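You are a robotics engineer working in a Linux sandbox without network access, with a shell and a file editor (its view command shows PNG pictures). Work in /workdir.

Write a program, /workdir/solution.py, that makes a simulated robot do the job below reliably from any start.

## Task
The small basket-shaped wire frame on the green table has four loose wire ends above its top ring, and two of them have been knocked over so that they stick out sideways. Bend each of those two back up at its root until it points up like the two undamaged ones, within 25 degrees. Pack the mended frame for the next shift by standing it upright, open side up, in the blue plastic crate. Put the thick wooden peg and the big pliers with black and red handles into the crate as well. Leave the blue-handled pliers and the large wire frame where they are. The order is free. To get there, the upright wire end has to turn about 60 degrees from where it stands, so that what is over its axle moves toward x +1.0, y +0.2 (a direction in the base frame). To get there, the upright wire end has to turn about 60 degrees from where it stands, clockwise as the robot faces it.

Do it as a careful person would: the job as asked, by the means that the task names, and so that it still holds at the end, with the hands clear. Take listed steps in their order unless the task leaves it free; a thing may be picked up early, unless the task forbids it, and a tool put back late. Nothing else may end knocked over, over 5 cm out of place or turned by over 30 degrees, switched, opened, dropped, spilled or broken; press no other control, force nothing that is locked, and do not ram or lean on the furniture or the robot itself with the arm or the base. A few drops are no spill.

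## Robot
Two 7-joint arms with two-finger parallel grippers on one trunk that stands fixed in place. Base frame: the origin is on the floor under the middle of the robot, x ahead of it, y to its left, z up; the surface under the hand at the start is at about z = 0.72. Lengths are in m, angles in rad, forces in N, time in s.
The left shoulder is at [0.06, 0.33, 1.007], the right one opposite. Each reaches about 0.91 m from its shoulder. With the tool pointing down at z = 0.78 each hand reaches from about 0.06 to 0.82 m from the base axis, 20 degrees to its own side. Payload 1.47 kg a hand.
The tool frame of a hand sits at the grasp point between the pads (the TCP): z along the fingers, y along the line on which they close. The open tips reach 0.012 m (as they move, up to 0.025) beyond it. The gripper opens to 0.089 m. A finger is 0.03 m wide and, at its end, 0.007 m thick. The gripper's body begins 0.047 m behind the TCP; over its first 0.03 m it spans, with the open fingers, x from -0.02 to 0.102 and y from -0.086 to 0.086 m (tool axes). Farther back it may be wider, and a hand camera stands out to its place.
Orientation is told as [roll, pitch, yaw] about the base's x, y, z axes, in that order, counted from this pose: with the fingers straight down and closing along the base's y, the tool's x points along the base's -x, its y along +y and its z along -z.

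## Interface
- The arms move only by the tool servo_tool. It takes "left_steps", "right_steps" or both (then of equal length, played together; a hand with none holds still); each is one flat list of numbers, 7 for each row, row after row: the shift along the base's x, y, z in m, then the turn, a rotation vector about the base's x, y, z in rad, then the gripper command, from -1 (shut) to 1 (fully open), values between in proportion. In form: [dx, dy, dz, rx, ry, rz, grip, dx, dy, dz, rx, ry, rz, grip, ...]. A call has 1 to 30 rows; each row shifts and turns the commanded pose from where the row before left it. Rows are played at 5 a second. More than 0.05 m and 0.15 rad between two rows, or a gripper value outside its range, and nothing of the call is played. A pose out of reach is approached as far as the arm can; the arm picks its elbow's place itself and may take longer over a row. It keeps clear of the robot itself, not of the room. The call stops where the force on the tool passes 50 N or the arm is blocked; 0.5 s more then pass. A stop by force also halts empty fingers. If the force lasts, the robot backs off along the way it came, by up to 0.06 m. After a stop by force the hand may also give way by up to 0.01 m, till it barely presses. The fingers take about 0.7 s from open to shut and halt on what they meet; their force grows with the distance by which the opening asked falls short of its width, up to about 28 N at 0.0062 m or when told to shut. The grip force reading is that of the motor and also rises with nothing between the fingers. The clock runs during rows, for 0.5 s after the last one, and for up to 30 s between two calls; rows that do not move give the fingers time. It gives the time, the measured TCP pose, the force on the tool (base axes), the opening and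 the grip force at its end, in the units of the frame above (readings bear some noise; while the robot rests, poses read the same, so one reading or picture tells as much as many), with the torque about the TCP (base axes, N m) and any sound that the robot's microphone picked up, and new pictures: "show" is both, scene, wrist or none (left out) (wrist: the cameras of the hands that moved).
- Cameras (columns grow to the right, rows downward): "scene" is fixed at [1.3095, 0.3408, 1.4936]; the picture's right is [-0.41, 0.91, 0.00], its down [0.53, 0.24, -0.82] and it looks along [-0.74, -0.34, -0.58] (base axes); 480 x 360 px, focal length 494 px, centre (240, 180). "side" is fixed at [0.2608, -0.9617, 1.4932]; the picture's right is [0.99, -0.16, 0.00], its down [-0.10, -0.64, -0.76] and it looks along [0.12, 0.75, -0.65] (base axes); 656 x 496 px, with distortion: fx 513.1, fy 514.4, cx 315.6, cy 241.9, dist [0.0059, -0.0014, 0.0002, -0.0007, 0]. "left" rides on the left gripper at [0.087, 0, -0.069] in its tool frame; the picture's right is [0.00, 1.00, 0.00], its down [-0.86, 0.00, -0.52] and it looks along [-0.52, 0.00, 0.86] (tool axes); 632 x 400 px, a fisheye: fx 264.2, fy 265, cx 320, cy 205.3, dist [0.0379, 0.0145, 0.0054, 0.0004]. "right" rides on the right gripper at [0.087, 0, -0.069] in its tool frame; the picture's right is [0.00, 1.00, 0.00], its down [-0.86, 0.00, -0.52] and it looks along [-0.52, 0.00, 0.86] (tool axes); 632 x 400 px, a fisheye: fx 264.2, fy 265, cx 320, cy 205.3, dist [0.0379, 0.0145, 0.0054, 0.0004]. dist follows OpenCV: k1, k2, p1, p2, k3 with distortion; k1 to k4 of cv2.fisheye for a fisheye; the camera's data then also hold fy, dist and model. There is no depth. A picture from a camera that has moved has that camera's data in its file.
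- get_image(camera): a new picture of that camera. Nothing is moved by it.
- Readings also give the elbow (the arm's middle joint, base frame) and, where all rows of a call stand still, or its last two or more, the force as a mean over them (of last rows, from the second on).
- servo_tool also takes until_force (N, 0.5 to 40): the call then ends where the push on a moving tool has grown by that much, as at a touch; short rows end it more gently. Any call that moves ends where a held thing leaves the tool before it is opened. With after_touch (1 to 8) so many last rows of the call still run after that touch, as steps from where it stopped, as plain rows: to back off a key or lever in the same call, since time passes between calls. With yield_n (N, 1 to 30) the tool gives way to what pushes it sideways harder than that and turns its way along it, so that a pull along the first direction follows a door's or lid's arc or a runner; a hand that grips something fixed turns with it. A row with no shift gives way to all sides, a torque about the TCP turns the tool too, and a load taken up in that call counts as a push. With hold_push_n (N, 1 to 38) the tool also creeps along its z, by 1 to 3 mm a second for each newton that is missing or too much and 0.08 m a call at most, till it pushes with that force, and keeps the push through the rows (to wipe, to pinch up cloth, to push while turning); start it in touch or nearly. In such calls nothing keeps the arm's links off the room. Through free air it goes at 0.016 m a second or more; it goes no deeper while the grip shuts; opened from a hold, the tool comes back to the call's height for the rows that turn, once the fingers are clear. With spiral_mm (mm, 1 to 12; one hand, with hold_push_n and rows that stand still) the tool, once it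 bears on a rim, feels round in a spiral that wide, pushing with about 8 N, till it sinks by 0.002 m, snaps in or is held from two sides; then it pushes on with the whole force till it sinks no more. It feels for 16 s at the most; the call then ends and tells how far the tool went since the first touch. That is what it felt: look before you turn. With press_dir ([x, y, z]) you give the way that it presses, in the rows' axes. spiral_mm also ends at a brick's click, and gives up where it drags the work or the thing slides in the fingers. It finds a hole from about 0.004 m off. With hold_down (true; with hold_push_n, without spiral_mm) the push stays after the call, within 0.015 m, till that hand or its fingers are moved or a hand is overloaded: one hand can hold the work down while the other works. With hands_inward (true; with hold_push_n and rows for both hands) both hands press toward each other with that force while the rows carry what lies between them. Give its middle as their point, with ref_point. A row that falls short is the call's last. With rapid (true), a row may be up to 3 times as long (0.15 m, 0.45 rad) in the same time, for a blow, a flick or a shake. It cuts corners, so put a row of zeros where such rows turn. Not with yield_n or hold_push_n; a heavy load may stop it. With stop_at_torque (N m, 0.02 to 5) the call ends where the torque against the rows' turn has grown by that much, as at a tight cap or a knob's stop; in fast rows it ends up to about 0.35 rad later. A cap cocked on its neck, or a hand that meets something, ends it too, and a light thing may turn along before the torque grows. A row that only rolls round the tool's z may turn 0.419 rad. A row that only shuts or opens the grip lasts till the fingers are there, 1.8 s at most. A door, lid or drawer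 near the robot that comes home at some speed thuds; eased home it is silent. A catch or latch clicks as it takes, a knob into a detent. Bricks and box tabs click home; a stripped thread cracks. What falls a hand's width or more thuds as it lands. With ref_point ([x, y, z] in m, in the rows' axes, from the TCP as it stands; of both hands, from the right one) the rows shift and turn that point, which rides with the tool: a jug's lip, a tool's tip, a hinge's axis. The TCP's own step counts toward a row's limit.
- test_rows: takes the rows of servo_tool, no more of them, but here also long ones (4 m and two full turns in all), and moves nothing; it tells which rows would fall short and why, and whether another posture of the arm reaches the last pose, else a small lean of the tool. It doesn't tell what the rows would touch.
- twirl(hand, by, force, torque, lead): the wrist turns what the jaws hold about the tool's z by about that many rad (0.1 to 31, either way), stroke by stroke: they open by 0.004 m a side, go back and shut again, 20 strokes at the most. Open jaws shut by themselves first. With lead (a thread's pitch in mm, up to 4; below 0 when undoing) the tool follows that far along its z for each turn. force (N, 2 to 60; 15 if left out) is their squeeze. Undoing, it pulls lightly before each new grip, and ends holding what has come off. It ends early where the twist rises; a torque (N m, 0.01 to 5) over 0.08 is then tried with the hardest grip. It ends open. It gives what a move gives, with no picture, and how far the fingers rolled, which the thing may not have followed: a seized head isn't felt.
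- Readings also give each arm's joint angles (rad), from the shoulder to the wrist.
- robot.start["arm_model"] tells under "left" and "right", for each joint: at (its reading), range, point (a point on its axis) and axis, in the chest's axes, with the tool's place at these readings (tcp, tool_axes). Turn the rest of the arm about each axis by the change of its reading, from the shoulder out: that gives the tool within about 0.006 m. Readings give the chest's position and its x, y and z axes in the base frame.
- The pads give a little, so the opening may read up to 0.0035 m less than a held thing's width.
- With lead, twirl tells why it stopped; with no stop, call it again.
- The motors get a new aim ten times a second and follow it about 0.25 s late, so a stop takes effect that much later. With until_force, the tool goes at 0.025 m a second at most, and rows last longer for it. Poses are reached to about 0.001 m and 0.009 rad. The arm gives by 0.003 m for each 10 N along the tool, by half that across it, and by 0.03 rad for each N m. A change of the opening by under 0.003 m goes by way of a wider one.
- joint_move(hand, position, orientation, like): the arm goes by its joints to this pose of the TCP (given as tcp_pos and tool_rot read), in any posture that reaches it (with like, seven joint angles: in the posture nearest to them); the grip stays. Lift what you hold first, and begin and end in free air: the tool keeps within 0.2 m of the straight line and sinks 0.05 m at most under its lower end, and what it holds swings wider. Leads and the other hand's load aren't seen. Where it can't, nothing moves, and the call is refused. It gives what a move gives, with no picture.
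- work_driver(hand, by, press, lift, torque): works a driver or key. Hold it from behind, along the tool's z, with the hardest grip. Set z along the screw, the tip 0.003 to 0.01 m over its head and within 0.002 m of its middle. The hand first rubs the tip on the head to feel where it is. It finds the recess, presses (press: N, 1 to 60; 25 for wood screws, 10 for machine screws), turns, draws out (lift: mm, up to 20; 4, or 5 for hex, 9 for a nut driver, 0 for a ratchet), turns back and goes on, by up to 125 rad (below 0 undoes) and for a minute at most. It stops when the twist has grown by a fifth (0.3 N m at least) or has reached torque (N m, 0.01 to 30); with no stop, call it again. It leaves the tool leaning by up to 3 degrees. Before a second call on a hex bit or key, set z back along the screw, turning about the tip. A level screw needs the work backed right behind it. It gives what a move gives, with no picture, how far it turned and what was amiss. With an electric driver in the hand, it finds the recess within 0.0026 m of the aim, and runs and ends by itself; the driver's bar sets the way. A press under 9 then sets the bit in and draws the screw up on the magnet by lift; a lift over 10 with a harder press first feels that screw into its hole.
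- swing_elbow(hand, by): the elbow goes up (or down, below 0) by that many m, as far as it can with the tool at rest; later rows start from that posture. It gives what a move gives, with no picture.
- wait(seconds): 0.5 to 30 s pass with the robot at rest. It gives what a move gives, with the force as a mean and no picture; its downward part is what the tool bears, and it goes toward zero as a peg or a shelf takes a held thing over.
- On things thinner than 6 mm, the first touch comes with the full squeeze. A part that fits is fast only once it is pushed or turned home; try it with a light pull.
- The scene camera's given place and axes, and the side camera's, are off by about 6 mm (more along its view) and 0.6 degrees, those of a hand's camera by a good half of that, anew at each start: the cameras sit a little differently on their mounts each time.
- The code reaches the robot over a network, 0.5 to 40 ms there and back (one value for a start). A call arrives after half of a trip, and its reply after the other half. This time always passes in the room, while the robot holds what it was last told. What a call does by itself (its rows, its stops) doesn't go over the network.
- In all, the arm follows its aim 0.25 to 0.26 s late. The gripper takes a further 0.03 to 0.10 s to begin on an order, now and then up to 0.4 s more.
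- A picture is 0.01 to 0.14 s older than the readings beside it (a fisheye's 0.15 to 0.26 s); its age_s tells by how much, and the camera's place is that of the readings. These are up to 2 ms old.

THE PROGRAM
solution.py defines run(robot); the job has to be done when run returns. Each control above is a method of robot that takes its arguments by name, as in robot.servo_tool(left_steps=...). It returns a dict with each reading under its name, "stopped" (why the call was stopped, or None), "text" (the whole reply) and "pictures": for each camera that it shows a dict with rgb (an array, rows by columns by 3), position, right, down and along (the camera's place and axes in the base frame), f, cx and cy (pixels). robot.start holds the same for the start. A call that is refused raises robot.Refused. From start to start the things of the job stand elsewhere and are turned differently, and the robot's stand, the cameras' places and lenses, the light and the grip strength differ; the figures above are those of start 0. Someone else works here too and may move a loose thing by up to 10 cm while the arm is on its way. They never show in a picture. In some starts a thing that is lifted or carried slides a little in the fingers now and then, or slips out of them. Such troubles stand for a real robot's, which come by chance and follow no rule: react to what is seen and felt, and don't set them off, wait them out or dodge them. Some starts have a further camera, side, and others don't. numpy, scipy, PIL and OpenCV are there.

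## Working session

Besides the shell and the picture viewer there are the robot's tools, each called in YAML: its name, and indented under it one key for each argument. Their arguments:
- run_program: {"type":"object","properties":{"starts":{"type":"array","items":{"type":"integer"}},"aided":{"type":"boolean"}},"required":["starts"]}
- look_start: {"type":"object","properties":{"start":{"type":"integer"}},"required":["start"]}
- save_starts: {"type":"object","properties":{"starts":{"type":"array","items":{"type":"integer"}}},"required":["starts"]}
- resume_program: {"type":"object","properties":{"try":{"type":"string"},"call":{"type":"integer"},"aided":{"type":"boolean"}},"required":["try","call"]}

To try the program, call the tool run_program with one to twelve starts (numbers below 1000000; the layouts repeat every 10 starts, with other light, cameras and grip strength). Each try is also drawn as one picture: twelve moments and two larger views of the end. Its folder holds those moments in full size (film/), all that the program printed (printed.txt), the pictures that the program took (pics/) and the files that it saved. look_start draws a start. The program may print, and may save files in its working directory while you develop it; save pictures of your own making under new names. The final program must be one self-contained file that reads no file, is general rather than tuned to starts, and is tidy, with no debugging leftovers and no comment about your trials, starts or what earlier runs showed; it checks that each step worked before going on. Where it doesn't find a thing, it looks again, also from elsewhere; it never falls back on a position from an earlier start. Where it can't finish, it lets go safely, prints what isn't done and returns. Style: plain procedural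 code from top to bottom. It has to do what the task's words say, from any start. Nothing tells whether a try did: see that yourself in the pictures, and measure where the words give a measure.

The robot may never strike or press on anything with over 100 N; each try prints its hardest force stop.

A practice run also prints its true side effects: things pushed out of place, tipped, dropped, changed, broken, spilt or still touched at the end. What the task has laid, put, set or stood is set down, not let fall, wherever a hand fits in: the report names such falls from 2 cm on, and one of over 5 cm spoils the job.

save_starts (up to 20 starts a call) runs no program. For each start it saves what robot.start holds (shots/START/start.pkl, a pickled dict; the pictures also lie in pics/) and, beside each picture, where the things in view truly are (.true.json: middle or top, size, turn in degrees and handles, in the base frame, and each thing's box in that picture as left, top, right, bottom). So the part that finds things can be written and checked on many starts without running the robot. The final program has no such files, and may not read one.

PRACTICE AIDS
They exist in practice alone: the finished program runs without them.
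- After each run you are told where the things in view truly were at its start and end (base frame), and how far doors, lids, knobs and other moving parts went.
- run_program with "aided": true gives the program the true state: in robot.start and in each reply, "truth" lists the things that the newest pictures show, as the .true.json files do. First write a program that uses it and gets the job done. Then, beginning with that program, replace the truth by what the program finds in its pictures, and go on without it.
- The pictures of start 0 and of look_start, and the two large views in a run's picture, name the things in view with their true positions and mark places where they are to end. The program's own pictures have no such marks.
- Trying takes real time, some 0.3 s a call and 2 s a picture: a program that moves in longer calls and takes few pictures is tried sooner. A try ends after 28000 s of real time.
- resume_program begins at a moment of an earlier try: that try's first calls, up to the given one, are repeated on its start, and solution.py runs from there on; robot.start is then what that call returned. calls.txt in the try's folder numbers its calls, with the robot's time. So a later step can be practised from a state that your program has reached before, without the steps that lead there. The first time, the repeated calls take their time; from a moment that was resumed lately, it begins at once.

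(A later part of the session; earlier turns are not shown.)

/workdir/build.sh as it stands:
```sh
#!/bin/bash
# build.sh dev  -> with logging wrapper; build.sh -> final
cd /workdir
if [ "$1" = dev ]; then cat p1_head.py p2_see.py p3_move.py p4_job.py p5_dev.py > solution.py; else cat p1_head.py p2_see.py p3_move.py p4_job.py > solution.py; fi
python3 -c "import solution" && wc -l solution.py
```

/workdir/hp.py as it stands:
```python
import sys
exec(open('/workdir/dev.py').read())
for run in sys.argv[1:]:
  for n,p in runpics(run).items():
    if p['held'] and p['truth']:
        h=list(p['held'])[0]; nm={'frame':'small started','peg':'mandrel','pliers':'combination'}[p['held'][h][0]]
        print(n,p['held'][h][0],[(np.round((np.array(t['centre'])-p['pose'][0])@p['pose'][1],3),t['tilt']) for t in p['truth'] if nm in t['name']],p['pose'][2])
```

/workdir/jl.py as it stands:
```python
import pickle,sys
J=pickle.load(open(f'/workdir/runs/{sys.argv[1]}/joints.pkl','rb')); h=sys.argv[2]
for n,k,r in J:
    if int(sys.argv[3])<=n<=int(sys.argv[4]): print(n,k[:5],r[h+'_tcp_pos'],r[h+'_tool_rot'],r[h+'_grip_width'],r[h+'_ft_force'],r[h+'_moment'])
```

```bash
cd /workdir && sed -n 290,540p p4_job.py; cat p5_dev.py; cat lg.sh
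```

```text
    start, load = pose_now(hand), load_points(hand)
    room = np.minimum(bare_room(), gap(CLOTH["grid"] + 0.02 * UP))
    ways = []
    for at in [start[:3], *plane((start + goal) / 2, np.abs(goal - start)[:2] / 2 + 0.1, 0.04, 0).reshape(-1, 3)]:
        for first, second in ((start, start), (start, goal), (goal, goal)):
            way = [np.array([*at[:2], start[2], *first[3:]]), np.array([*at[:2], goal[2], *second[3:]]), goal]
            poses = poses_along(start, way)
            risk = poses[:, 2] - min(start[2], goal[2]) + 0.05
            risk += 3 * np.maximum(0.08 - on_cloth(room, poses[:, :3] + axes_of(poses) @ load.mean(0)), 0)
            ways.append((risk.sum(), way, poses))
    points = np.vstack([hand_points(HELD[hand][3]), load])
    wanted = min(0.025, clearance([start, goal], points) - 0.004)
    for _, way, poses in sorted(ways, key=lambda way: way[0])[:500]:
        if for_hand(hand, poses)[1] > 0 and all(clearance(poses[i::4], points) > wanted for i in (0, 2, 1, 3)):
            glide(robot, hand, way)
            break
    travel(robot, hand, goal)


def confirm_crate(robot, hand):
    """Make sure, from above it, that the crate still stands where it was measured."""
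    crate, pose = SEEN["crate"], pose_now(hand)
    if find_crate(look(robot, hand), crate)["score"] < 0.9:
        with contextlib.suppress(Lost):
            locate_crate(robot)
        if apart(crate["at"], SEEN["crate"]["at"]) > 0.018 or abs(crate["yaw"] - SEEN["crate"]["yaw"]) > 0.08:
            raise Failed("the crate is no longer where it was")
        travel(robot, hand, pose)


def put(robot, hand, spots):
    """Set what a hand holds down at the best of some spots, and draw the hand back."""
    name, thing, _, width = HELD[hand]
    release = min(width + (0.03 if name == "frame" else 0.018), OPEN)
    options = []
    for at, turn, cost in spots:
        pose = carried_to(hand, at, turn)
        height = CRATE_H + (0.07 if name == "pliers" else 0.035) if in_crate(at) else LIFT
        options.append(([shifted(pose, height * UP), pose], cost, (at, turn)))
    plans = ranked(hand, options, np.vstack([hand_points(release), load_points(hand)]))
    plan = first_reachable(robot, [plan for plan in plans if plan["room"] > 0])
    (above, down), (at, turn) = plan["poses"], plan["label"]
    carry(robot, hand, above)
    if in_crate(at):
        confirm_crate(robot, hand)
        move(robot, hand, shifted(down, LIFT * UP), 0.02, exact=False, until_force=5)
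    if not glide(robot, hand, [shifted(down, -0.02 * UP)], 0.002, until_force=3):
        raise Failed(f"the {name} did not come to rest")
    del HELD[hand]
    SEEN[name] = dict(thing, at=at, yaw=thing["yaw"] + turn)
    set_fingers(robot, hand, release)
    move(robot, hand, shifted(pose_now(hand), 0.04 * UP), 0.015, exact=False)
    move(robot, hand, shifted(down, max(above[2] - down[2], 0.11) * UP), exact=False)
    set_fingers(robot, hand, OPEN)


def put_aside(robot):
    """Set what is held down on the table."""
    for hand, (name, thing, *_) in list(HELD.items()):
        put(robot, hand, table_spots(name, thing)[:400])


def get_clear(robot):
    """After a mishap: lift both hands clear, and open those that hold nothing."""
    for hand in SIDE:
        if hand not in HELD and ASKED[hand] < 0.035:
            set_fingers(robot, hand, min(NOW[hand + "_grip_width"] + 0.025, OPEN))
        pose = pose_now(hand)
        if pose[2] < 0.95:
            glide(robot, hand, [shifted(pose, (0.95 - pose[2]) * UP)], 0.02)
        if hand not in HELD and ASKED[hand] < OPEN:
            set_fingers(robot, hand, OPEN)


# ---------------------------------------------------------------- bending

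def stroke_plans(hand, index, shares=(1.0, 0.6)):
    """Ways to pinch a wire end from both sides and swing it up about its root, by one of these shares of the way.

    The poses are those before, during and after the stroke.
    """
    frame = SEEN["frame"]
    azimuth, lean = frame["yaw"] + index * np.pi / 2, frame["leans"][index]
    root = frame["at"] + RING_R * heading(azimuth) + RING_H * UP
    options = []
    for share, across, flip in itertools.product(shares, np.radians(np.arange(8, 80, 10)), (0, np.pi)):
        swing = share * (lean - UPRIGHT) + GIVE
        steepest = max(abs(lean - across), abs(lean - across - swing))
        if steepest < np.radians(44):
            poses = [make_pose(root + 0.038 * end_direction(azimuth, a), azimuth + flip, a - across, azimuth)
                     for a in np.linspace(lean, lean - swing, int(swing / 0.135) + 2)]
            cost = 0.04 * (1 - share) + 0.006 * (steepest + across) + 0.003 * (hand != hands()[0])
            options.append(([backed(poses[0], 0.075), *poses, backed(poses[-1], 0.075)], cost, None))
    return ranked(hand, options, hand_points(0.036, first=4), (index,), wanted=0.02)


def easy_to_bend(indices, room, spare):
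    """Whether each of these wire ends can be bent up in one stroke, with so much room and reach to spare."""
    return all(any(plan["room"] > room and plan["spare"] > spare for hand in hands() for plan in stroke_plans(hand, index, [1.0]))
               for index in indices)


def bending_spots(indices):
    """The best spots on the table where the frame's bent ends are easy to get at."""
    frame, spots = SEEN["frame"], []
    for at, turn, cost in table_spots("frame", frame)[:1500]:
        SEEN["frame"] = dict(frame, at=at, yaw=frame["yaw"] + turn)
        if easy_to_bend(indices, 0.018, 0.02):
            spots.append((at, turn, cost))
            if len(spots) == 12:
                break
    SEEN["frame"] = frame
    return spots


def bend(robot, index):
    """One stroke on a wire end."""
    plans = max(([plan for plan in stroke_plans(hand, index) if plan["room"] > 0.003] for hand in hands()),
                key=lambda plans: plans[0]["merit"] if plans else -1)
    if not plans:
        raise Failed("there is no room to bend a wire end")
    hand = plans[0]["hand"]
    use(robot, hand)
    before, *arc, _ = first_reachable(robot, plans)["poses"]
    travel(robot, hand, before)
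    start, *arc = shifted(np.array(arc), confirm(robot, hand, "frame"))
    set_fingers(robot, hand, 0.036)
    move(robot, hand, start, until_force=6)
    confirm(robot, hand, "frame")
    set_fingers(robot, hand, 0.0)
    stopped = glide(robot, hand, arc, turn=0.149)
    set_fingers(robot, hand, 0.036)
    move(robot, hand, backed(pose_now(hand), 0.075), 0.025, exact=False)
    set_fingers(robot, hand, OPEN)
    if stopped:
        raise Failed(f"the stroke was stopped: {stopped}")


def bent_ends(limit):
    """Numbers of the wire ends that lean out by more than so many degrees, the worst first."""
    off = SEEN["frame"]["leans"] - UPRIGHT
    return [int(i) for i in np.argsort(-off) if off[i] > np.radians(limit)]


# ---------------------------------------------------------------- the job

def attempts(robot, step, count):
    """Repeat a step until it reports that all is well; mishaps are cleared up in between."""
    troubles = []
    for _ in range(count):
        try:
            if step():
                return True
        except (Failed, robot.Refused) as trouble:
            print("Trouble:", trouble)
            troubles.append(str(trouble))
            with contextlib.suppress(Failed, robot.Refused):
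                get_clear(robot)
            if isinstance(trouble, Lost) or troubles.count(str(trouble)) > 3:
                break
    return False


def pack(robot, name):
    """Bring a thing into the crate, by way of the table if only the far hand reaches it."""
    def step():
        if not HELD:
            locate(robot, name)
            if in_crate(SEEN[name]["at"]):
                return True
            pick(robot, name)
        packer = hands()[0]
        if packer in HELD and HELD[packer][0] == name:
            put(robot, packer, crate_spots(packer))
        else:
            put_aside(robot)
    return attempts(robot, step, 10)


def mend(robot):
    """Bend the wire ends up; the frame is first moved to a freer place where the hands lack room."""
    done = []

    def step():
        put_aside(robot)
        locate(robot, "frame")
        bent = bent_ends(10 if done.count("stroke") < 5 else 18)
        if not bent:
            return True
        spots = done.count("move") < 3 and not easy_to_bend(bent, 0.01, 0.004) and bending_spots(bent)
        if spots:
            pick(robot, "frame")
            done.append("move")
            put(robot, *HELD, spots)
        else:
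            bend(robot, bent[0])
            done.append("stroke")
    return attempts(robot, step, 14)


def still_to_do(robot):
    """Look into the crate, and list what is not as it should be."""
    undone = []
    for name in ("pliers", "peg", "frame"):
        if not attempts(robot, lambda: locate(robot, name) or True, 2) or not in_crate(SEEN[name]["at"]):
            undone.append(name)
    if "frame" not in SEEN or np.abs(SEEN["frame"]["leans"] - UPRIGHT).max() > np.radians(20):
        undone.append("wire ends")
    return undone


def let_go(robot):
    """Leave both hands empty and clear of everything."""
    with contextlib.suppress(Failed, robot.Refused):
        for hand in list(HELD):
            glide(robot, hand, [shifted(pose_now(hand), (TABLE - pose_now(hand)[2]) * UP)], 0.005, until_force=3)
            HELD.pop(hand)
            set_fingers(robot, hand, min(NOW[hand + "_grip_width"] + 0.02, OPEN))
            get_clear(robot)
        for hand in SIDE:
            park(robot, hand)


def run(robot):
    for store in (NOW, ASKED, SEEN, HELD, CLOTH):
        store.clear()
    NOW.update(robot.start)
    ASKED.update(left=OPEN, right=OPEN)
    CLOTH["grid"] = plane(MIDDLE, EXTENT, CELL, TABLE)
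    CLOTH["votes"] = np.zeros(CLOTH["grid"].shape[:2])
    undone = ["pliers", "peg", "wire ends", "frame"]
    attempts(robot, lambda: survey(robot), 2)
    for _ in range(2 if "crate" in SEEN else 0):
        if "pliers" in undone:
            pack(robot, "pliers")
        if "wire ends" in undone:
            mend(robot)
        if "wire ends" in undone or "frame" in undone:
            pack(robot, "frame")
        if "peg" in undone:
            pack(robot, "peg")
        attempts(robot, lambda: put_aside(robot) or True, 3)
        undone = still_to_do(robot)
        if not undone:
            break
    let_go(robot)
    for name in undone:
        print("Not done:", "the wire ends do not all stand up" if name == "wire ends" else f"packing the {name}")


# ---- development only
import pickle, time
LOG = []
CAP = 650
TRUE = {}
NAMES = {"frame": "small started wire frame", "peg": "thick wooden mandrel", "pliers": "combination pliers", "crate": "plastic crate", "big frame": "large wire frame"}
def log(*a):
    LOG.append(f"[{NOW.get('time', 0):.0f}] " + " ".join(str(np.round(x, 3)) if isinstance(x, (float, np.ndarray)) else str(x) for x in a))
class Spy:
    def __init__(self, robot): self.r = robot; self.n = 0; self.pics = []; self.joints = []
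    def __getattr__(self, k):
        f = getattr(self.r, k)
        if k in ("start", "Refused"): return f
        def call(**kw):
            if NOW.get("time", 0) - self.r.start["time"] > CAP: raise SystemExit("time cap")
            r = f(**kw); self.n += 1
            for t in r.get("truth", []): TRUE[t["name"]] = dict(t, n=self.n)
            if r.get("stopped"): log("  call", self.n, r["stopped"][:85], r.get([y for y in kw if "steps" in y][0][:-6] + "_tcp_pos"), {x: r.get(x) for x in r if "force" in x and x[0] == [y for y in kw if "steps" in y][0][0]})
            if k == "servo_tool" and any("sound" in x for x in r): log("  sound", [r[x] for x in r if "sound" in x])
            if k == "test_rows" and any("short" in x for x in r): log("  test", r["text"][:200].replace("\n", " "))
            if "left_elbow" in r: self.joints.append((self.n, k, {x: r[x] for x in r if any(y in x for y in ("elbow", "joint angles", "tcp_pos", "tool_rot", "width", "ft_force", "moment"))}))
            if k == "joint_move": log("  joint_move", r[kw["hand"] + "_joint angles"], "from", NOW[kw["hand"] + "_joint angles"], NOW[kw["hand"] + "_elbow"])
            if k == "get_image":
                h = kw["camera"]; p = dict(r["pictures"][h]); p["truth"] = r.get("truth"); p["n"] = self.n; p["hand"] = h
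                p["rgb"] = cv2.imencode(".png", p["rgb"])[1]
                if h in SIDE:
                    q = pose_now(h); p["pose"] = (q[:3], axes_of(q), NOW[h + "_grip_width"])
                p["seen"] = pickle.loads(pickle.dumps(SEEN)); p["held"] = pickle.loads(pickle.dumps(HELD)); self.pics.append(p)
            return r
        return call
def show(name):
    t = SEEN.get(name)
    if not t: return f"{name}: none"
    s = f"{name} {np.round(t['at'], 3)} yaw {np.degrees(t.get('yaw', 0)):.0f} sc {t['score']:.2f}"
    if name == "frame": s += f" leans {np.round(np.degrees(t['leans'])).astype(int)} sure {t['sure']:.2f}"
    if name == "pliers": s += f" spread {np.degrees(t['spread']):.0f}"
    if name == "peg": s += " standing" if t["standing"] else " lying"
    T = TRUE.get(NAMES[name])
    if T: s += f" | true {T['centre']} yaw {T.get('yaw')} tilt {T.get('tilt')}"
    return s
def traced(fname, after):
    f = globals()[fname]
    def g(*a, **k):
        t = time.process_time()
        try: r = f(*a, **k)
        except Failed as e:
            log(fname, "FAILED", e); raise
        log(f"#{SPY[0].n}", fname, after(r, *a, **k), f"({time.process_time() - t:.1f}s)")
        return r
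    globals()[fname] = g
SPY = []
def hs(h): return f"{h} w {NOW[h+'_grip_width']} gf {NOW[h+'_grip_force']} F {NOW[h+'_ft_force']} M {NOW[h+'_moment']}"
traced("survey", lambda r, robot: "; ".join(show(n) for n in NAMES))
traced("locate", lambda r, robot, name, *a: show(name))
traced("locate_crate", lambda r, robot: show("crate"))
traced("first_reachable", lambda r, robot, plans, **k: r and f"{r['hand']} {np.round(r['poses'][-1], 2)} room {r['room']:.3f} merit {r['merit']:.3f} of {len(plans)}")
traced("plan_grasp", lambda r, robot, name: f"{r['hand']} {r['label']} {np.round(r['poses'][-1], 2)} room {r['room']:.3f}")
traced("bending_spots", lambda r, i: f"{len(r)} {r[:1]}")
traced("pick", lambda r, robot, name: name + " " + hs(*HELD))
traced("put", lambda r, robot, hand, *a: hs(hand))
traced("confirm", lambda r, robot, h, name: f"{name} {np.round(r[:2], 3)} sc {LAST[0]:.2f}")
LAST = [0]
def keep(f):
    def g(*a):
        r = f(*a); LAST[0] = r["score"]; return r
    return g
for k_ in FINDERS: FINDERS[k_] = keep(FINDERS[k_])
traced("carry", lambda r, robot, h, g: hs(h))
traced("bend", lambda r, robot, i: str(i))
traced("fit_rings", lambda r, pic, feet: f"{np.round(r['foot'], 3)} {r['score']:.2f}")
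traced("find_crate", lambda r, pic, *a: f"{np.round(r.get('at', 0), 3)} {r['score']:.2f} {'check' if a else ''}")
traced("set_fingers", lambda r, robot, h, o: f"{o:.3f} " + hs(h))
_run = run
def run(robot):
    spy = Spy(robot); SPY[:] = [spy]; LOG.clear()
    try: _run(spy)
    except SystemExit as e: log(e); print(e)
    finally:
        open("log.txt", "w").write("\n".join(LOG) + "\n")
        pickle.dump(spy.pics, open("pics.pkl", "wb")); pickle.dump(spy.joints, open("joints.pkl", "wb"))
#!/bin/bash
# lg.sh RUN [extra exclude regex]
grep -v -E "fit_rings|first_reachable|set_fingers|survey frame|joint_move|find_crate .* [0-9.]+  \(${2:+|$2}" /workdir/runs/$1/log.txt | sed -e 's/ ([0-9.]*s)$//' -e 's/stopped in row//' -e 's/the force on the tool//' -e 's/changed by as much as was asked;*/touch/' -e "s/'[a-z]*_ft_force'/F/" -e "s/, '[a-z]*_grip_force'/ g/" -e 's/ 0.72 \]/]/' -e 's/  */ /g' -e 's/np.float64//g' -e 's/ tilt 0$//' | cut -c1-${W:-170}
```

```bash
cd /workdir && ./build.sh dev && ls runs | tail -5
```

```text
1302 solution.py
011_start10
011_start3
012_start1
012_start10
012_start5
```

run_program:
  starts: [10,5,1]
  aided: true

```text
start 10: the program ran to its end; ended at 452 s after 255 calls; force stops 0; side effects: none; picture: runs/013_start10/film.png
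truly, at the start (base frame, m): small started wire frame middle [0.64, -0.05, 0.77], turned 180.0 degrees; crate top [0.681, 0.259, 0.733], turned 180.0 degrees; thick wooden mandrel middle [0.37, -0.233, 0.78], turned 87.0 degrees; combination pliers middle [0.423, -0.469, 0.728], turned -98.0 degrees; small blue pliers middle [0.419, 0.0, 0.727], turned -85.0 degrees; pliers handle middle [0.443, 0.012, 0.726], turned to 6.0 degrees (shut 0.0, open 32.0); short cut length of wire middle [0.404, 0.31, 0.721]; middle cut length of wire middle [0.439, 0.33, 0.721]; long cut length of wire middle [0.37, 0.345, 0.721]
truly, at the end (base frame, m): small started wire frame middle [0.755, 0.26, 0.784], turned -56.0 degrees; crate top [0.681, 0.259, 0.733], turned 180.0 degrees; thick wooden mandrel middle [0.55, 0.253, 0.793], turned -8.0 degrees; combination pliers middle [0.636, 0.267, 0.742], turned 95.0 degrees; raised wire end middle middle [0.595, -0.508, 0.977], turned to 0.0 degrees (shut 0.0, open 178.0); raised wire end tip middle [0.614, -0.493, 0.987], turned to -0.0 degrees (shut 0.0, open 178.0); steel parts dish middle [0.43, 0.68, 0.741], turned 180.0 degrees; wire S-hook middle [0.51, 0.57, 0.722], turned -55.0 degrees
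truly, parts that move: pliers handle turns from 0 (shut) to 32 (open) degrees: 6 at the start, 1 to 9.4 on the way, 9.4 at the end; raised wire end middle turns from 0 (shut) to 178 (open) degrees: 0 at the start, 0 to 0 on the way, 0 at the end; raised wire end tip turns from 0 (shut) to 178 (open) degrees: -0 at the start, -0 to -0 on the way, -0 at the end; pliers handle turns from 0 (shut) to 32 (open) degrees: 6 at the start, 6 to 6 on the way, 6 at the end; pliers handle turns from 0 (shut) to 32 (open) degrees: 1 at the start, 1 to 1 on the way, 1 at the end; raised wire end turns from 0 (shut) to 178 (open) degrees: -0 at the start, -0 to -0 on the way, -0 at the end; short hooked wire end middle turns from 0 (shut) to 178 (open) degrees: 0 at the start, 0 to 0 on the way, 0 at the end; upright wire end tip turns from 0 (shut) to 178 (open) degrees: -0 at the start, -0 to 0.1 on the way, -0 at the end
Trouble: the pliers slipped out of the fingers

start 5: the program crashed; ended at 293 s after 178 calls; force stops 0; side effects: mandrel is still touched; picture: runs/013_start5/film.png
truly, at the start (base frame, m): small started wire frame middle [0.66, -0.125, 0.77], turned 164.0 degrees; crate top [0.711, 0.233, 0.733], turned 173.0 degrees; thick wooden mandrel middle [0.415, -0.231, 0.78], turned -4.0 degrees; combination pliers middle [0.394, -0.612, 0.728], turned -94.0 degrees
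truly, at the end (base frame, m): small started wire frame middle [0.785, 0.225, 0.784], turned -156.0 degrees; crate top [0.711, 0.233, 0.733], turned 173.0 degrees; thick wooden mandrel middle [0.544, 0.243, 0.946], turned -101.0 degrees; combination pliers middle [0.652, 0.218, 0.741], turned 88.0 degrees; upright wire end tip middle [0.714, 0.171, 0.889], turned to 0.2 degrees (shut 0.0, open 178.0); upright wire end tip middle [0.731, 0.295, 0.9], turned to 0.1 degrees (shut 0.0, open 178.0); upright wire end middle middle [0.732, 0.294, 0.868], turned to -0.4 degrees (shut 0.0, open 178.0); plastic crate middle [0.71, 0.232, 0.806], turned 173.0 degrees; pliers handle middle [0.627, 0.205, 0.741], turned to 0.0 degrees (shut 0.0, open 32.0); raised wire end middle [0.58, -0.517, 0.966], turned to -0.0 degrees (shut 0.0, open 178.0); raised wire end middle middle [0.595, -0.508, 0.977], turned to 0.0 degrees (shut 0.0, open 178.0); kinked length of wire middle [0.645, 0.387, 0.721]; middle cut length of wire middle [0.439, 0.33, 0.721]; raised wire end tip middle [0.614, -0.493, 0.987], turned to -0.0 degrees (shut 0.0, open 178.0); short cut length of wire middle [0.404, 0.31, 0.721]; long cut length of wire middle [0.37, 0.345, 0.721]
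truly, parts that move: pliers handle turns from 0 (shut) to 32 (open) degrees: 1 at the start, -0 to 9 on the way, 0 at the end; pliers handle turns from 0 (shut) to 32 (open) degrees: 6 at the start, 6 to 6 on the way, 6 at the end; pliers handle turns from 0 (shut) to 32 (open) degrees: 1 at the start, 1 to 1 on the way, 1 at the end; raised wire end turns from 0 (shut) to 178 (open) degrees: -0 at the start, -0 to -0 on the way, -0 at the end; raised wire end middle turns from 0 (shut) to 178 (open) degrees: 0 at the start, 0 to 0 on the way, 0 at the end; raised wire end tip turns from 0 (shut) to 178 (open) degrees: -0 at the start, -0 to -0 on the way, -0 at the end; short hooked wire end middle turns from 0 (shut) to 178 (open) degrees: 0 at the start, 0 to 0 on the way, 0 at the end; upright wire end turns from 0 (shut) to 178 (open) degrees: -60 at the start, -60.7 to 0.7 on the way, 0.7 at the end
Trouble: the pliers slipped out of the fingers
Trouble: no way for a hand to get there
Trouble: the left hand was stopped: stopped in row 2 (left hand): the force on the tool changed by as much as was asked; the commanded pose now lies on the row's line, as far along as the tool got
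Traceback (most recent call last):
  File "solution.py", line 1298, in run
    try: _run(spy)
         ~~~~^^^^^
  File "solution.py", line 1213, in run
    pack(robot, "peg")
    ~~~~^^^^^^^^^^^^^^
  File "solution.py", line 1149, in pack
    return attempts(robot, step, 10)
  File "solution.py", line 1124, in attempts
    if step():
       ~~~~^^
  File "solution.py", line 1146, in step
    put(robot, packer, crate_spots(packer))
    ~~~^^^^^^^^^^^^^^^^^^^^^^^^^^^^^^^^^^^^
  File "solution.py", line 1267, in g
    try: r = f(*a, **k)
             ~^^^^^^^^^
  File "solution.py", line 1015, in put
    carry(robot, hand, above)
    ~~~~~^^^^^^^^^^^^^^^^^^^^
  File "solution.py", line 1267, in g
    try: r = f(*a, **k)
             ~^^^^^^^^^
  File "solution.py", line 986, in carry
    if for_hand(hand, poses)[1] > 0 and all(clearance(poses[i::4], points) > wanted for i in (0, 2, 1, 3)):
                                        ~~~^^^^^^^^^^^^^^^^^^^^^^^^^^^^^^^^^^^^^^^^^^^^^^^^^^^^^^^^^^^^^^^
  File "solution.py", line 986, in <genexpr>
    if for_hand(hand, poses)[1] > 0 and all(clearance(poses[i::4], points) > wanted for i in (0, 2, 1, 3)):
                                            ~~~~~~~~~^^^^^^^^^^^^^^^^^^^^^
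  File "solution.py", line 512, in clearance
    return gap(poses[:, None, :3] + points @ np.swapaxes(axes_of(poses), 1, 2), skip).min()
           ~~~~~~~~~~~~~~~~~~~~~~~~~~~~~~~~~~~~~~~~~~~~~~~~~~~~~~~~~~~~~~~~~~~~~~~~~~~~~~^^
ValueError: zero-size array to reduction operation minimum which has no identity

start 1: the program ran to its end; ended at 436 s after 273 calls; force stops 0; side effects: pliers was dropped, not set down; combination pliers was let fall 14 cm into its place; picture: runs/013_start1/film.png
truly, at the start (base frame, m): small started wire frame middle [0.64, 0.05, 0.77], turned 180.0 degrees; crate top [0.681, 0.359, 0.733], turned 180.0 degrees; thick wooden mandrel middle [0.737, -0.137, 0.78], turned -18.0 degrees; combination pliers middle [0.397, -0.518, 0.728], turned 86.0 degrees; small blue pliers middle [0.419, 0.1, 0.727], turned -85.0 degrees; pliers handle middle [0.443, 0.112, 0.726], turned to 6.0 degrees (shut 0.0, open 32.0); raised wire end tip middle [0.614, -0.393, 0.987], turned to -0.0 degrees (shut 0.0, open 178.0); raised wire end middle middle [0.595, -0.408, 0.977], turned to 0.0 degrees (shut 0.0, open 178.0)
truly, at the end (base frame, m): small started wire frame middle [0.755, 0.36, 0.784], turned -148.0 degrees; crate top [0.682, 0.358, 0.733], turned 179.0 degrees; thick wooden mandrel middle [0.538, 0.421, 0.753], turned -12.0 degrees; combination pliers middle [0.602, 0.367, 0.742], turned -78.0 degrees; raised wire end middle [0.58, -0.417, 0.966], turned to -0.0 degrees (shut 0.0, open 178.0); raised wire end middle middle [0.595, -0.408, 0.977], turned to 0.0 degrees (shut 0.0, open 178.0); raised wire end tip middle [0.614, -0.393, 0.987], turned to -0.0 degrees (shut 0.0, open 178.0); long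 cut length of wire middle [0.37, 0.445, 0.721]; short cut length of wire middle [0.404, 0.41, 0.721]; middle cut length of wire middle [0.439, 0.43, 0.721]
truly, parts that move: pliers handle turns from 0 (shut) to 32 (open) degrees: 6 at the start, -0 to 6 on the way, 4.7 at the end; raised wire end tip turns from 0 (shut) to 178 (open) degrees: -0 at the start, -0 to -0 on the way, -0 at the end; raised wire end middle turns from 0 (shut) to 178 (open) degrees: 0 at the start, 0 to 0 on the way, 0 at the end; pliers handle turns from 0 (shut) to 32 (open) degrees: 1 at the start, 1 to 1 on the way, 1 at the end; pliers handle turns from 0 (shut) to 32 (open) degrees: 6 at the start, 6 to 6 on the way, 6 at the end; raised wire end turns from 0 (shut) to 178 (open) degrees: -0 at the start, -0 to -0 on the way, -0 at the end; upright wire end tip turns from 0 (shut) to 178 (open) degrees: -0 at the start, -0 to -0 on the way, -0 at the end; upright wire end middle turns from 0 (shut) to 178 (open) degrees: 0 at the start, 0 to 0 on the way, 0 at the end
Trouble: the pliers slipped out of the fingers
Trouble: the pliers slipped out of the fingers
Trouble: the pliers slipped out of the fingers
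Trouble: the peg slipped out of the fingers
```

```bash
cd /workdir && ./lg.sh 013_start1 | head -120
```

```text
[22] #10 locate_crate crate [0.684 0.358] yaw 0 sc 0.97 | true [0.681, 0.358, 0.806] yaw 180.0
[31] #16 locate frame [0.642 0.052] yaw 14 sc 0.92 leans [ 4 64 66 5] sure 0.43 | true [0.64, 0.05, 0.77] yaw 180.0
[43] #24 locate peg [ 0.734 -0.136 ] yaw 0 sc 0.87 standing | true [0.737, -0.137, 0.78] yaw -18.0
[54] #30 locate pliers [ 0.391 -0.517 ] yaw 85 sc 0.88 spread 0 | true [0.397, -0.518, 0.728] yaw 86.0
[54] #31 plan_grasp right both handles [ 0.39 -0.53 0.74 -4.8 0. 0. ] room 0.017
[57] #33 confirm pliers [-0.004 -0. ] sc 0.87
[65] #37 confirm pliers [-0.002 -0.005] sc 0.57
[69] #39 pick pliers right w 0.0608 gf 23.6 F [-0.3, 0.8, -3.7] M [0.01, -0.03, 0.0]
[77] #42 carry right w 0.0608 gf 23.0 F [0.4, -0.2, -2.9] M [-0.03, 0.02, -0.02]
[77] call 43 22 (right hand): touch [0.4895, -0.1756, 0.7422] {F: [-0.3, -0.2, -1.3] g: 24.0}
[86] #47 put right w 0.0888 gf 0.0 F [0.4, -0.5, 1.0] M [0.02, 0.01, -0.01]
[95] #53 locate pliers [ 0.494 -0.183 ] yaw 246 sc 0.86 spread 0 | true [0.478, -0.18, 0.728] yaw -115.0
[95] #54 plan_grasp left both handles [ 0.5 -0.17 0.74 4.29 0. 0. ] room 0.055
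[102] #57 confirm pliers [-0.01 -0.001] sc 0.93
[109] #61 confirm pliers [-0. -0.002] sc 0.72
[113] #63 pick pliers left w 0.0611 gf 24.2 F [0.1, 0.1, -3.2] M [0.0, -0.02, -0.01]
[113] call 65 7 (left hand): the held thing left the tool; the commanded pose is now [0.4737, -0.1398, 0.9827] {F: [0.0, 1.1, 2.7] g: 18.6}
[115] carry FAILED the pliers slipped out of the fingers
[115] put FAILED the pliers slipped out of the fingers
[119] #70 locate pliers [ 0.474 -0.153 ] yaw 248 sc 0.87 spread 0 | true [0.466, -0.152, 0.728] yaw -112.0
[119] #71 plan_grasp left both handles [ 0.48 -0.14 0.74 4.33 0. 0. ] room 0.053
[122] #73 confirm pliers [-0.002 -0.001] sc 0.92
[129] #77 confirm pliers [-0. -0.002] sc 0.70
[133] #79 pick pliers left w 0.0607 gf 23.9 F [-0.5, -0.5, -3.6] M [-0.02, 0.03, 0.02]
[133] call 81 10 (left hand): the held thing left the tool; the commanded pose is no [0.5028, -0.0228, 1.0008] {F: [1.0, 2.3, -0.4] g: 17.8}
[136] carry FAILED the pliers slipped out of the fingers
[136] put FAILED the pliers slipped out of the fingers
[142] #89 locate pliers [ 0.473 -0.134 ] yaw 250 sc 0.87 spread 0 | true [0.465, -0.133, 0.728] yaw -111.0
[142] #90 plan_grasp left both handles [ 0.48 -0.12 0.74 4.36 0. 0. ] room 0.033
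[145] #92 confirm pliers [-0.002 -0.002] sc 0.93
[152] #96 confirm pliers [-0.001 -0.002] sc 0.73
[156] #98 pick pliers left w 0.0609 gf 24.0 F [0.2, -0.4, -3.5] M [-0.03, 0.05, 0.01]
[160] #101 carry left w 0.0606 gf 22.1 F [0.7, -0.3, -2.4] M [0.01, 0.01, -0.03]
[160] #102 find_crate [0.684 0.358] 0.96 check
[160] call 103 6 (left hand): the held thing left the tool; the commanded pose is now [0.627, 0.362, 0.9037] {F: [0.6, -0.5, -0.3] g: 19.4}
[165] put FAILED the pliers slipped out of the fingers
[170] #109 locate pliers [0.61 0.369 0.733] yaw 279 sc 0.85 spread 4 | true [0.602, 0.367, 0.742] yaw -78.0
[179] #115 locate frame [0.642 0.05 ] yaw 14 sc 0.95 leans [ 4 62 65 4] sure 0.30 | true [0.64, 0.05, 0.77] yaw 180.0
[179] #115 bending_spots 12 [(array([0.61, 0. , 0.72]), (0.6981317007977319), (0.010140501400760957))]
[179] #116 plan_grasp left ring [ 0.57 0.09 0.81 1.03 -0.07 -0.12] room 0.011
[182] #118 confirm frame [-0.001 -0. ] sc 0.94
[189] #122 confirm frame [-0. -0.] sc 0.78
[191] #124 pick frame left w 0.0047 gf 22.3 F [-0.1, 0.0, -0.7] M [0.04, 0.08, -0.01]
[194] #127 carry left w 0.0047 gf 21.6 F [0.2, 0.0, -0.8] M [-0.04, 0.04, -0.02]
[194] call 128 21 (left hand): touch [0.5274, -0.0128, 0.8061] {F: [-0.1, -0.2, 0.8] g: 22.4}
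[203] #132 put left w 0.089 gf 0.0 F [0.3, -0.1, 0.4] M [0.0, 0.04, 0.01]
[215] #139 locate frame [0.61 0.003] yaw 55 sc 0.91 leans [ 4 63 67 4] sure 0.37 | true [0.611, 0.002, 0.77] yaw -139.0
[223] #143 confirm frame [ 0.001 -0.003] sc 0.87
[228] #146 confirm frame [-0. -0.002] sc 0.80
[234] #151 bend 2
[246] #158 locate frame [0.61 0.001] yaw 55 sc 0.92 leans [ 4 62 -4 6] sure 0.32 | true [0.611, 0.0, 0.77] yaw -139.0
[257] #162 confirm frame [ 0.004 -0.003] sc 0.89
[262] #165 confirm frame [ 0.002 -0.001] sc 0.85
[269] #170 bend 1
[292] #180 locate frame [ 0.61 -0.001 ] yaw 55 sc 0.90 leans [ 4 4 -4 5] sure 0.29 | true [0.611, -0.001, 0.77] yaw -139.0
[302] #187 locate frame [ 0.61 -0.001 ] yaw 55 sc 0.92 leans [ 4 4 -4 4] sure 0.33 | true [0.611, -0.001, 0.77] yaw -139.0
[302] #188 plan_grasp left ring [ 0.53 -0.02 0.81 4.89 0.02 -0.14] room 0.012
[311] #192 confirm frame [-0. 0.] sc 0.97
[318] #196 confirm frame [-0.001 0. ] sc 0.81
[321] #198 pick frame left w 0.0047 gf 22.4 F [0.2, 0.9, -1.1] M [-0.02, 0.1, -0.01]
[325] #201 carry left w 0.0047 gf 22.1 F [0.2, 0.1, -1.8] M [0.03, 0.06, 0.02]
[325] #202 find_crate [0.684 0.358] 0.97 check
[332] call 204 23 (left hand): touch [0.6703, 0.3579, 0.8188] {F: [-0.7, -0.5, 0.9] g: 22.3}
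[342] #208 put left w 0.0888 gf 0.1 F [0.2, 0.5, 0.2] M [-0.01, 0.01, 0.01]
[349] #214 locate frame [0.756 0.359 0.733] yaw 46 sc 0.83 leans [ 4 -2 -2 5] sure 0.19 | true [0.755, 0.36, 0.784] yaw -148.0
[357] #219 locate peg [ 0.733 -0.137 ] yaw 0 sc 0.85 standing | true [0.737, -0.137, 0.78] yaw -18.0
[357] #220 plan_grasp right peg [ 0.73 -0.14 0.81 -0.79 -0.19 -0.19] room 0.057
[359] #222 confirm peg [ 0.009 -0.002] sc 0.87
[369] #227 pick peg right w 0.0395 gf 23.3 F [0.0, 0.3, -1.8] M [-0.02, 0.0, -0.06]
[371] #230 carry right w 0.0395 gf 24.1 F [-0.5, 0.0, -0.8] M [0.0, -0.02, -0.03]
[371] call 231 20 (right hand): touch [0.5924, -0.0552, 0.8161] {F: [-0.3, 0.8, 0.6] g: 23.7}
[380] #235 put right w 0.0887 gf 0.0 F [0.6, 0.3, 0.4] M [0.01, 0.04, 0.03]
[392] #241 locate peg [ 0.593 -0.054 ] yaw 0 sc 0.87 standing | true [0.59, -0.052, 0.78] yaw -18.0
[392] #242 plan_grasp left peg [ 0.59 -0.05 0.81 1.57 -0. 0. ] room 0.104
[394] #244 confirm peg [-0. 0.004] sc 0.92
[404] #249 pick peg left w 0.04 gf 23.4 F [0.3, 0.2, -0.4] M [0.06, 0.05, -0.01]
[410] call 252 1 (left hand): the held thing left the tool; the commanded pose is now [0.5538, 0.3583, 1.0292] {F: [0.9, 0.6, 0.1] g: 19.3}
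[411] carry FAILED the peg slipped out of the fingers
[411] put FAILED the peg slipped out of the fingers
[416] #260 locate peg [0.54 0.425 0.733] yaw 77 sc 0.94 lying | true [0.538, 0.421, 0.753] yaw -12.0 tilt 90
[418] #263 locate pliers [0.617 0.371 0.733] yaw 280 sc 0.83 spread 5 | true [0.602, 0.367, 0.742] yaw -78.0
[420] #266 locate peg [0.539 0.423 0.733] yaw 76 sc 0.93 lying | true [0.538, 0.421, 0.753] yaw -12.0 tilt 90
[429] #272 locate frame [0.756 0.361 0.733] yaw 47 sc 0.81 leans [4 3 0 5] sure 0.20 | true [0.755, 0.36, 0.784] yaw -148.0
```

```bash
cd /workdir && ls runs/013_start1 runs/013_start1/film; sed -n 60,106p runs/013_start1/calls.txt | cut -c1-220; python3 hp.py 013_start1 | head -30; python3 jl.py 013_start1 left 60 105
```

```text
runs/013_start1:
calls.txt
film
film.png
joints.pkl
log.txt
pics
pics.pkl
printed.txt
solution.py

runs/013_start1/film:
00_0s.png
01_25s.png
02_42s.png
03_76s.png
04_101s.png
05_120s.png
06_154s.png
07_190s.png
08_244s.png
09_308s.png
10_360s.png
11_436s.png
60 109.2 s servo_tool
61 109.2 s get_image
62 111.7 s servo_tool
63 113.0 s servo_tool
64 113.1 s test_rows
65 115.2 s servo_tool
66 116.5 s servo_tool
67 117.6 s servo_tool
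68 117.8 s test_rows
69 118.7 s servo_tool
70 118.7 s get_image
71 120.0 s test_rows
72 121.5 s servo_tool
73 121.5 s get_image
74 123.3 s servo_tool
75 126.3 s servo_tool
76 128.9 s servo_tool
77 128.9 s get_image
78 131.4 s servo_tool
79 132.9 s servo_tool
80 133.0 s test_rows
81 135.7 s servo_tool
82 136.8 s servo_tool
83 138.1 s servo_tool
84 138.3 s test_rows
85 139.4 s servo_tool
86 139.4 s get_image
87 141.0 s test_rows
88 142.2 s servo_tool
89 142.2 s get_image
90 143.5 s test_rows
91 144.9 s servo_tool
92 144.9 s get_image
93 146.9 s servo_tool
94 149.8 s servo_tool
95 152.3 s servo_tool
96 152.3 s get_image
97 154.2 s servo_tool
98 155.6 s servo_tool
99 155.6 s test_rows
100 159.8 s servo_tool
101 160.5 s servo_tool
102 160.5 s get_image
103 165.4 s servo_tool
104 166.5 s servo_tool
105 167.6 s servo_tool
106 169.2 s servo_tool
102 pliers [(array([-0.004, -0.01 ,  0.019]), 2)] 0.0606
202 frame [(array([0.001, 0.081, 0.042]), 4)] 0.0047
60 servo [0.488, -0.1725, 0.7453] [-0.007, 0.0, -1.997] 0.0801 [0.1, 0.2, 0.1] [-0.01, -0.03, 0.0]
62 servo [0.488, -0.173, 0.7468] [0.002, 0.005, -1.995] 0.0611 [-0.3, 0.8, 2.4] [0.01, 0.04, 0.03]
63 servo [0.4888, -0.1761, 0.7809] [-0.005, -0.002, -1.995] 0.0611 [0.1, 0.1, -3.2] [0.0, -0.02, -0.01]
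65 servo [0.4737, -0.1398, 0.9827] [0.005, -0.001, -1.991] 0.0005 [0.0, 1.1, 2.7] [-0.05, -0.02, 0.02]
66 servo [0.4732, -0.1414, 0.9776] [-0.004, 0.0, -1.993] 0.0258 [-0.7, 0.2, -0.4] [0.03, 0.01, 0.0]
67 servo [0.4732, -0.1415, 0.9776] [-0.004, 0.0, -1.993] 0.0888 [-0.3, 0.5, -0.7] [0.01, 0.01, 0.03]
69 servo [0.4732, -0.1397, 0.98] [0.002, -0.005, -2.093] 0.0888 [0.5, 0.4, -0.2] [0.0, -0.03, 0.0]
72 servo [0.4811, -0.1406, 0.8339] [-0.002, -0.002, -1.955] 0.0888 [1.2, 0.5, -0.8] [0.05, -0.02, -0.02]
74 servo [0.481, -0.1409, 0.8343] [-0.002, -0.002, -1.957] 0.0801 [0.2, 0.1, 0.0] [0.0, 0.0, 0.0]
75 servo [0.4754, -0.1429, 0.7711] [0.004, 0.005, -1.948] 0.0801 [0.3, 0.4, 0.7] [-0.01, 0.0, 0.01]
76 servo [0.4732, -0.1477, 0.7432] [-0.004, 0.0, -1.948] 0.0801 [0.9, 0.3, -0.2] [-0.01, 0.0, 0.0]
78 servo [0.4737, -0.1471, 0.7448] [-0.002, 0.0, -1.948] 0.0607 [-0.5, 0.5, 2.8] [0.04, 0.01, 0.0]
79 servo [0.4763, -0.1456, 0.7826] [-0.001, -0.004, -1.956] 0.0607 [-0.5, -0.5, -3.6] [-0.02, 0.03, 0.02]
81 servo [0.5028, -0.0228, 1.0008] [0.0, 0.0, -1.871] 0.0001 [1.0, 2.3, -0.4] [-0.15, 0.13, 0.0]
82 servo [0.502, -0.0247, 1.0021] [0.004, -0.007, -1.873] 0.0248 [0.5, -1.0, 0.5] [0.02, -0.01, 0.01]
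83 servo [0.502, -0.0247, 1.0021] [0.004, -0.007, -1.873] 0.0889 [0.1, 0.3, -0.3] [-0.06, -0.02, -0.01]
85 servo [0.5039, -0.0222, 0.9795] [-0.009, 0.003, -2.094] 0.0889 [0.9, -0.9, 0.6] [-0.02, 0.0, 0.0]
88 servo [0.4696, -0.1374, 0.9794] [0.005, 0.0, -2.093] 0.0889 [0.4, -0.4, 0.0] [0.01, 0.05, -0.02]
91 servo [0.4807, -0.1203, 0.8321] [-0.002, 0.0, -1.927] 0.0889 [0.5, 0.9, -0.7] [-0.01, 0.02, 0.0]
93 servo [0.4806, -0.1204, 0.832] [-0.002, 0.002, -1.927] 0.0796 [0.4, -0.2, -1.1] [0.03, 0.01, 0.0]
94 servo [0.4738, -0.1238, 0.7724] [-0.002, 0.002, -1.927] 0.0796 [-0.8, -0.5, 0.7] [0.0, 0.03, 0.02]
95 servo [0.4758, -0.13, 0.7462] [0.005, -0.005, -1.927] 0.0796 [0.8, 0.2, -0.3] [0.05, 0.01, 0.0]
97 servo [0.4755, -0.1299, 0.7459] [0.005, -0.005, -1.927] 0.0609 [-0.8, -0.2, 0.7] [-0.05, -0.03, -0.02]
98 servo [0.4751, -0.1278, 0.7832] [-0.002, 0.0, -1.925] 0.0609 [0.2, -0.4, -3.5] [-0.03, 0.05, 0.01]
100 servo [0.6263, 0.365, 0.9986] [0.01, -0.002, -1.569] 0.0606 [1.6, -0.8, -2.3] [0.04, -0.01, 0.0]
101 servo [0.6248, 0.361, 1.001] [0.0, -0.004, -1.568] 0.0606 [0.7, -0.3, -2.4] [0.01, 0.01, -0.03]
103 servo [0.627, 0.362, 0.9037] [0.005, -0.007, -1.566] 0.0 [0.6, -0.5, -0.3] [0.0, 0.0, 0.02]
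104 servo [0.6268, 0.3619, 0.9032] [0.005, -0.005, -1.565] 0.0249 [1.2, -0.2, 0.1] [0.01, -0.01, 0.03]
105 servo [0.6253, 0.3624, 0.9506] [0.005, -0.005, -1.565] 0.0249 [0.4, 0.4, -0.9] [0.0, 0.03, 0.02]
```

```bash
cd /workdir && ./lg.sh 013_start10 "locate frame|confirm" | head -60; echo; ./lg.sh 013_start5 "confirm " | head -90
```

```text
[22] #10 locate_crate crate [0.682 0.255] yaw -0 sc 0.99 | true [0.681, 0.258, 0.806] yaw 180.0
[34] #19 locate peg [ 0.371 -0.231 ] yaw 0 sc 0.93 standing | true [0.37, -0.233, 0.78] yaw 87.0
[43] #23 locate pliers [ 0.433 -0.469 ] yaw 260 sc 0.86 spread 1 | true [0.423, -0.469, 0.728] yaw -98.0
[43] #24 plan_grasp right one handle [ 0.41 -0.45 0.75 -1.62 0. 0. ] room 0.006
[61] #34 pick pliers right w 0.0172 gf 28.2 F [-0.8, 0.2, -2.9] M [0.04, 0.05, 0.01]
[72] #38 carry right w 0.0172 gf 28.1 F [0.3, -0.5, -2.6] M [0.0, -0.07, 0.02]
[72] call 39 19 (right hand): touch [0.5132, -0.2285, 0.7513] {F: [-0.2, 0.5, -2.6] g: 28.2}
[80] #43 put right w 0.0889 gf 0.0 F [-0.4, 0.7, 0.4] M [0.0, 0.02, 0.0]
[97] #51 locate pliers [ 0.495 -0.215 ] yaw 74 sc 0.88 spread 8 | true [0.505, -0.214, 0.728] yaw 78.0
[103] #53 plan_grasp right one handle [ 0.52 -0.24 0.75 -4.81 0. 0. ] room 0.049
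[121] pick FAILED the pliers slipped out of the fingers
[139] #71 locate pliers [ 0.5 -0.218 ] yaw 73 sc 0.86 spread 7 | true [0.512, -0.217, 0.728] yaw 77.0
[139] #72 plan_grasp left one handle [ 0.47 -0.22 0.75 1.09 0. 0. ] room 0.016
[153] #80 pick pliers left w 0.0176 gf 27.3 F [1.0, 0.7, -3.1] M [-0.02, 0.08, 0.02]
[159] #84 carry left w 0.0176 gf 27.4 F [0.7, 0.7, -2.9] M [-0.03, 0.11, 0.01]
[159] #85 find_crate [0.682 0.255] 0.98 check
[168] call 87 23 (left hand): touch [0.5953, 0.2489, 0.7592] {F: [0.8, -0.7, -1.7] g: 27.8}
[178] #91 put left w 0.0882 gf 0.1 F [0.3, -0.6, 0.7] M [0.0, 0.0, -0.01]
[180] #94 locate pliers [0.622 0.263 0.733] yaw 90 sc 0.83 spread 9 | true [0.635, 0.267, 0.742] yaw 95.0
[190] #100 bending_spots 12 [(array([ 0.57, -0.18, 0.72]), (0.6981317007977319), (0.015454078017871381))]
[190] #101 plan_grasp left ring [ 0.57 -0.01 0.81 4.15 -0.07 -0.12] room 0.009
[202] #109 pick frame left w 0.0053 gf 26.4 F [1.3, 0.5, -1.3] M [0.04, 0.06, 0.0]
[205] #112 carry left w 0.0053 gf 25.9 F [-0.4, -0.4, -1.6] M [-0.01, 0.08, 0.02]
[205] call 113 25 (left hand): touch [0.511, -0.1732, 0.8043] {F: [0.1, -0.3, 0.6] g: 25.9}
[215] #117 put left w 0.0888 gf 0.0 F [0.6, -0.5, 0.2] M [-0.02, 0.01, -0.02]
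[254] #138 bend 2
[303] #166 bend 1
[338] #188 plan_grasp left ring [ 0.59 -0.07 0.81 0.12 -0.14 -0.02] room 0.009
[352] #197 pick frame left w 0.0023 gf 24.6 F [0.7, 0.1, -0.9] M [0.07, 0.02, 0.01]
[359] #200 carry left w 0.0023 gf 24.8 F [0.1, -0.6, -0.9] M [0.0, 0.08, 0.0]
[359] #201 find_crate [0.682 0.255] 0.98 check
[366] call 203 23 (left hand): touch [0.6695, 0.2583, 0.8149] {F: [-1.1, -0.3, 2.2] g: 24.7}
[376] #207 put left w 0.0888 gf 0.0 F [0.9, 0.7, 0.9] M [0.0, -0.02, 0.01]
[390] #217 locate peg [ 0.37 -0.229 ] yaw 0 sc 0.91 standing | true [0.37, -0.233, 0.78] yaw 87.0
[390] #218 plan_grasp left peg [ 0.37 -0.23 0.81 4.71 0. -0. ] room 0.166
[401] #225 pick peg left w 0.04 gf 28.2 F [-0.1, -0.8, -1.3] M [0.01, 0.02, -0.02]
[409] #228 carry left w 0.0397 gf 28.3 F [-0.3, -0.7, -1.0] M [-0.01, 0.0, 0.0]
[409] #229 find_crate [0.682 0.255] 0.97 check
[416] call 231 19 (left hand): touch [0.5488, 0.2533, 0.8323] {F: [-0.7, -0.4, 0.1] g: 28.1}
[425] #235 put left w 0.0887 gf 0.2 F [0.5, 0.5, -0.5] M [0.03, -0.03, 0.0]
[426] #238 locate peg [0.555 0.254 0.733] yaw 0 sc 0.91 standing | true [0.55, 0.253, 0.793] yaw -8.0
[427] #241 locate pliers [0.625 0.266 0.733] yaw 90 sc 0.85 spread 9 | true [0.636, 0.267, 0.742] yaw 95.0
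[430] #244 locate peg [0.548 0.254 0.733] yaw 0 sc 0.94 standing | true [0.55, 0.253, 0.793] yaw -8.0

[22] #10 locate_crate crate [0.709 0.225] yaw -7 sc 0.97 | true [0.711, 0.233, 0.806] yaw 173.0
[32] #16 locate frame [ 0.66 -0.126 ] yaw 87 sc 0.93 leans [67 65 4 4] sure 0.28 | true [0.66, -0.125, 0.77] yaw 164.0
[35] #19 locate peg [ 0.42 -0.229 ] yaw 0 sc 0.90 standing | true [0.415, -0.231, 0.78] yaw -4.0
[48] #24 locate pliers [ 0.4 -0.614 ] yaw 266 sc 0.85 spread 0 | true [0.394, -0.612, 0.728] yaw -94.0
[48] #25 plan_grasp right one handle [ 0.38 -0.6 0.75 -1.52 0. 0. ] room 0.027
[70] #36 pick pliers right w 0.0175 gf 27.7 F [0.5, -0.5, -3.6] M [0.03, 0.06, -0.01]
[82] #40 carry right w 0.0175 gf 28.2 F [-0.2, 0.2, -3.1] M [-0.07, -0.08, -0.01]
[82] call 41 17 (right hand): touch [0.5233, -0.2183, 0.7582] {F: [-0.4, -0.2, -3.1] g: 27.5}
[90] #45 put right w 0.0884 gf 0.1 F [-0.6, -0.5, 0.4] M [0.01, 0.01, 0.0]
[107] #53 locate pliers [ 0.51 -0.188 ] yaw 66 sc 0.88 spread 4 | true [0.521, -0.19, 0.74] yaw 69.0 tilt 7
[107] #54 plan_grasp left both handles [ 0.51 -0.2 0.74 1.15 0. 0. ] room 0.010
[122] #62 pick pliers left w 0.0589 gf 28.2 F [0.4, 0.0, -2.9] M [0.03, -0.05, 0.02]
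[126] #65 carry left w 0.0586 gf 27.0 F [-0.5, 0.4, -3.4] M [0.07, -0.03, -0.04]
[126] #66 find_crate [0.709 0.225] 0.39 check
[128] locate_crate FAILED the pliers slipped out of the fingers
[128] put FAILED the pliers slipped out of the fingers
[131] #73 locate pliers [0.64 0.212 0.733] yaw 88 sc 0.83 spread 0 | true [0.652, 0.216, 0.742] yaw 88.0
[141] #82 locate frame [0.539 0.011] yaw 5 sc 0.90 leans [ 6 -4 62 64] sure 0.18 | true [0.54, 0.014, 0.77] yaw -98.0
[165] #95 bend 3
[180] #102 locate frame [0.541 0.014] yaw 6 sc 0.90 leans [10 -4 62 1] sure 0.12 | true [0.541, 0.016, 0.77] yaw -98.0
[194] #113 bend 2
[202] #119 locate frame [0.547 0.012] yaw 6 sc 0.90 leans [ 4 -4 3 0] sure 0.21 | true [0.545, 0.013, 0.77] yaw -98.0
[206] #125 locate frame [0.544 0.012] yaw 6 sc 0.89 leans [ 6 -6 2 -5] sure 0.13 | true [0.545, 0.013, 0.77] yaw -98.0
[206] #126 plan_grasp left ring [ 0.49 -0.05 0.81 2.46 0.11 -0.09] room 0.010
[220] #135 pick frame left w 0.0058 gf 25.8 F [0.4, -0.2, -1.0] M [-0.09, 0.03, -0.01]
[226] #138 carry left w 0.0058 gf 25.9 F [0.2, 0.1, -0.5] M [-0.01, 0.11, -0.02]
[226] #139 find_crate [0.709 0.225] 0.98 check
[233] call 141 24 (left hand): touch [0.6999, 0.2343, 0.8152] {F: [0.2, 0.9, 0.4] g: 24.7}
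[244] #145 put left w 0.0889 gf 0.0 F [0.0, 0.3, -0.3] M [0.02, 0.01, 0.0]
[255] locate FAILED no way for a hand to get there
[266] #161 locate frame [0.783 0.225 0.733] yaw 37 sc 0.85 leans [-6 2 4 3] sure 0.21 | true [0.785, 0.225, 0.784] yaw -156.0
[270] #164 locate peg [ 0.416 -0.225 ] yaw 0 sc 0.92 standing | true [0.415, -0.231, 0.78] yaw -4.0
[270] #165 plan_grasp left peg [ 0.42 -0.23 0.81 4.71 0. -0. ] room 0.130
[283] #172 pick peg left w 0.0396 gf 28.1 F [-0.3, 1.1, -0.8] M [0.0, 0.01, 0.03]
[290] #175 carry left w 0.0396 gf 27.0 F [0.2, 0.7, -0.3] M [-0.01, -0.01, -0.02]
[290] #176 find_crate [0.709 0.225] 0.96 check
[290] call 177 2 (left hand): touch [0.5797, 0.2399, 1.015] {F: [-0.4, 0.2, -0.2] g: 26.7}
[292] put FAILED the left hand was stopped: 2 (left hand): touch the commanded pose now lies on the row's line, as far along as the tool got
```

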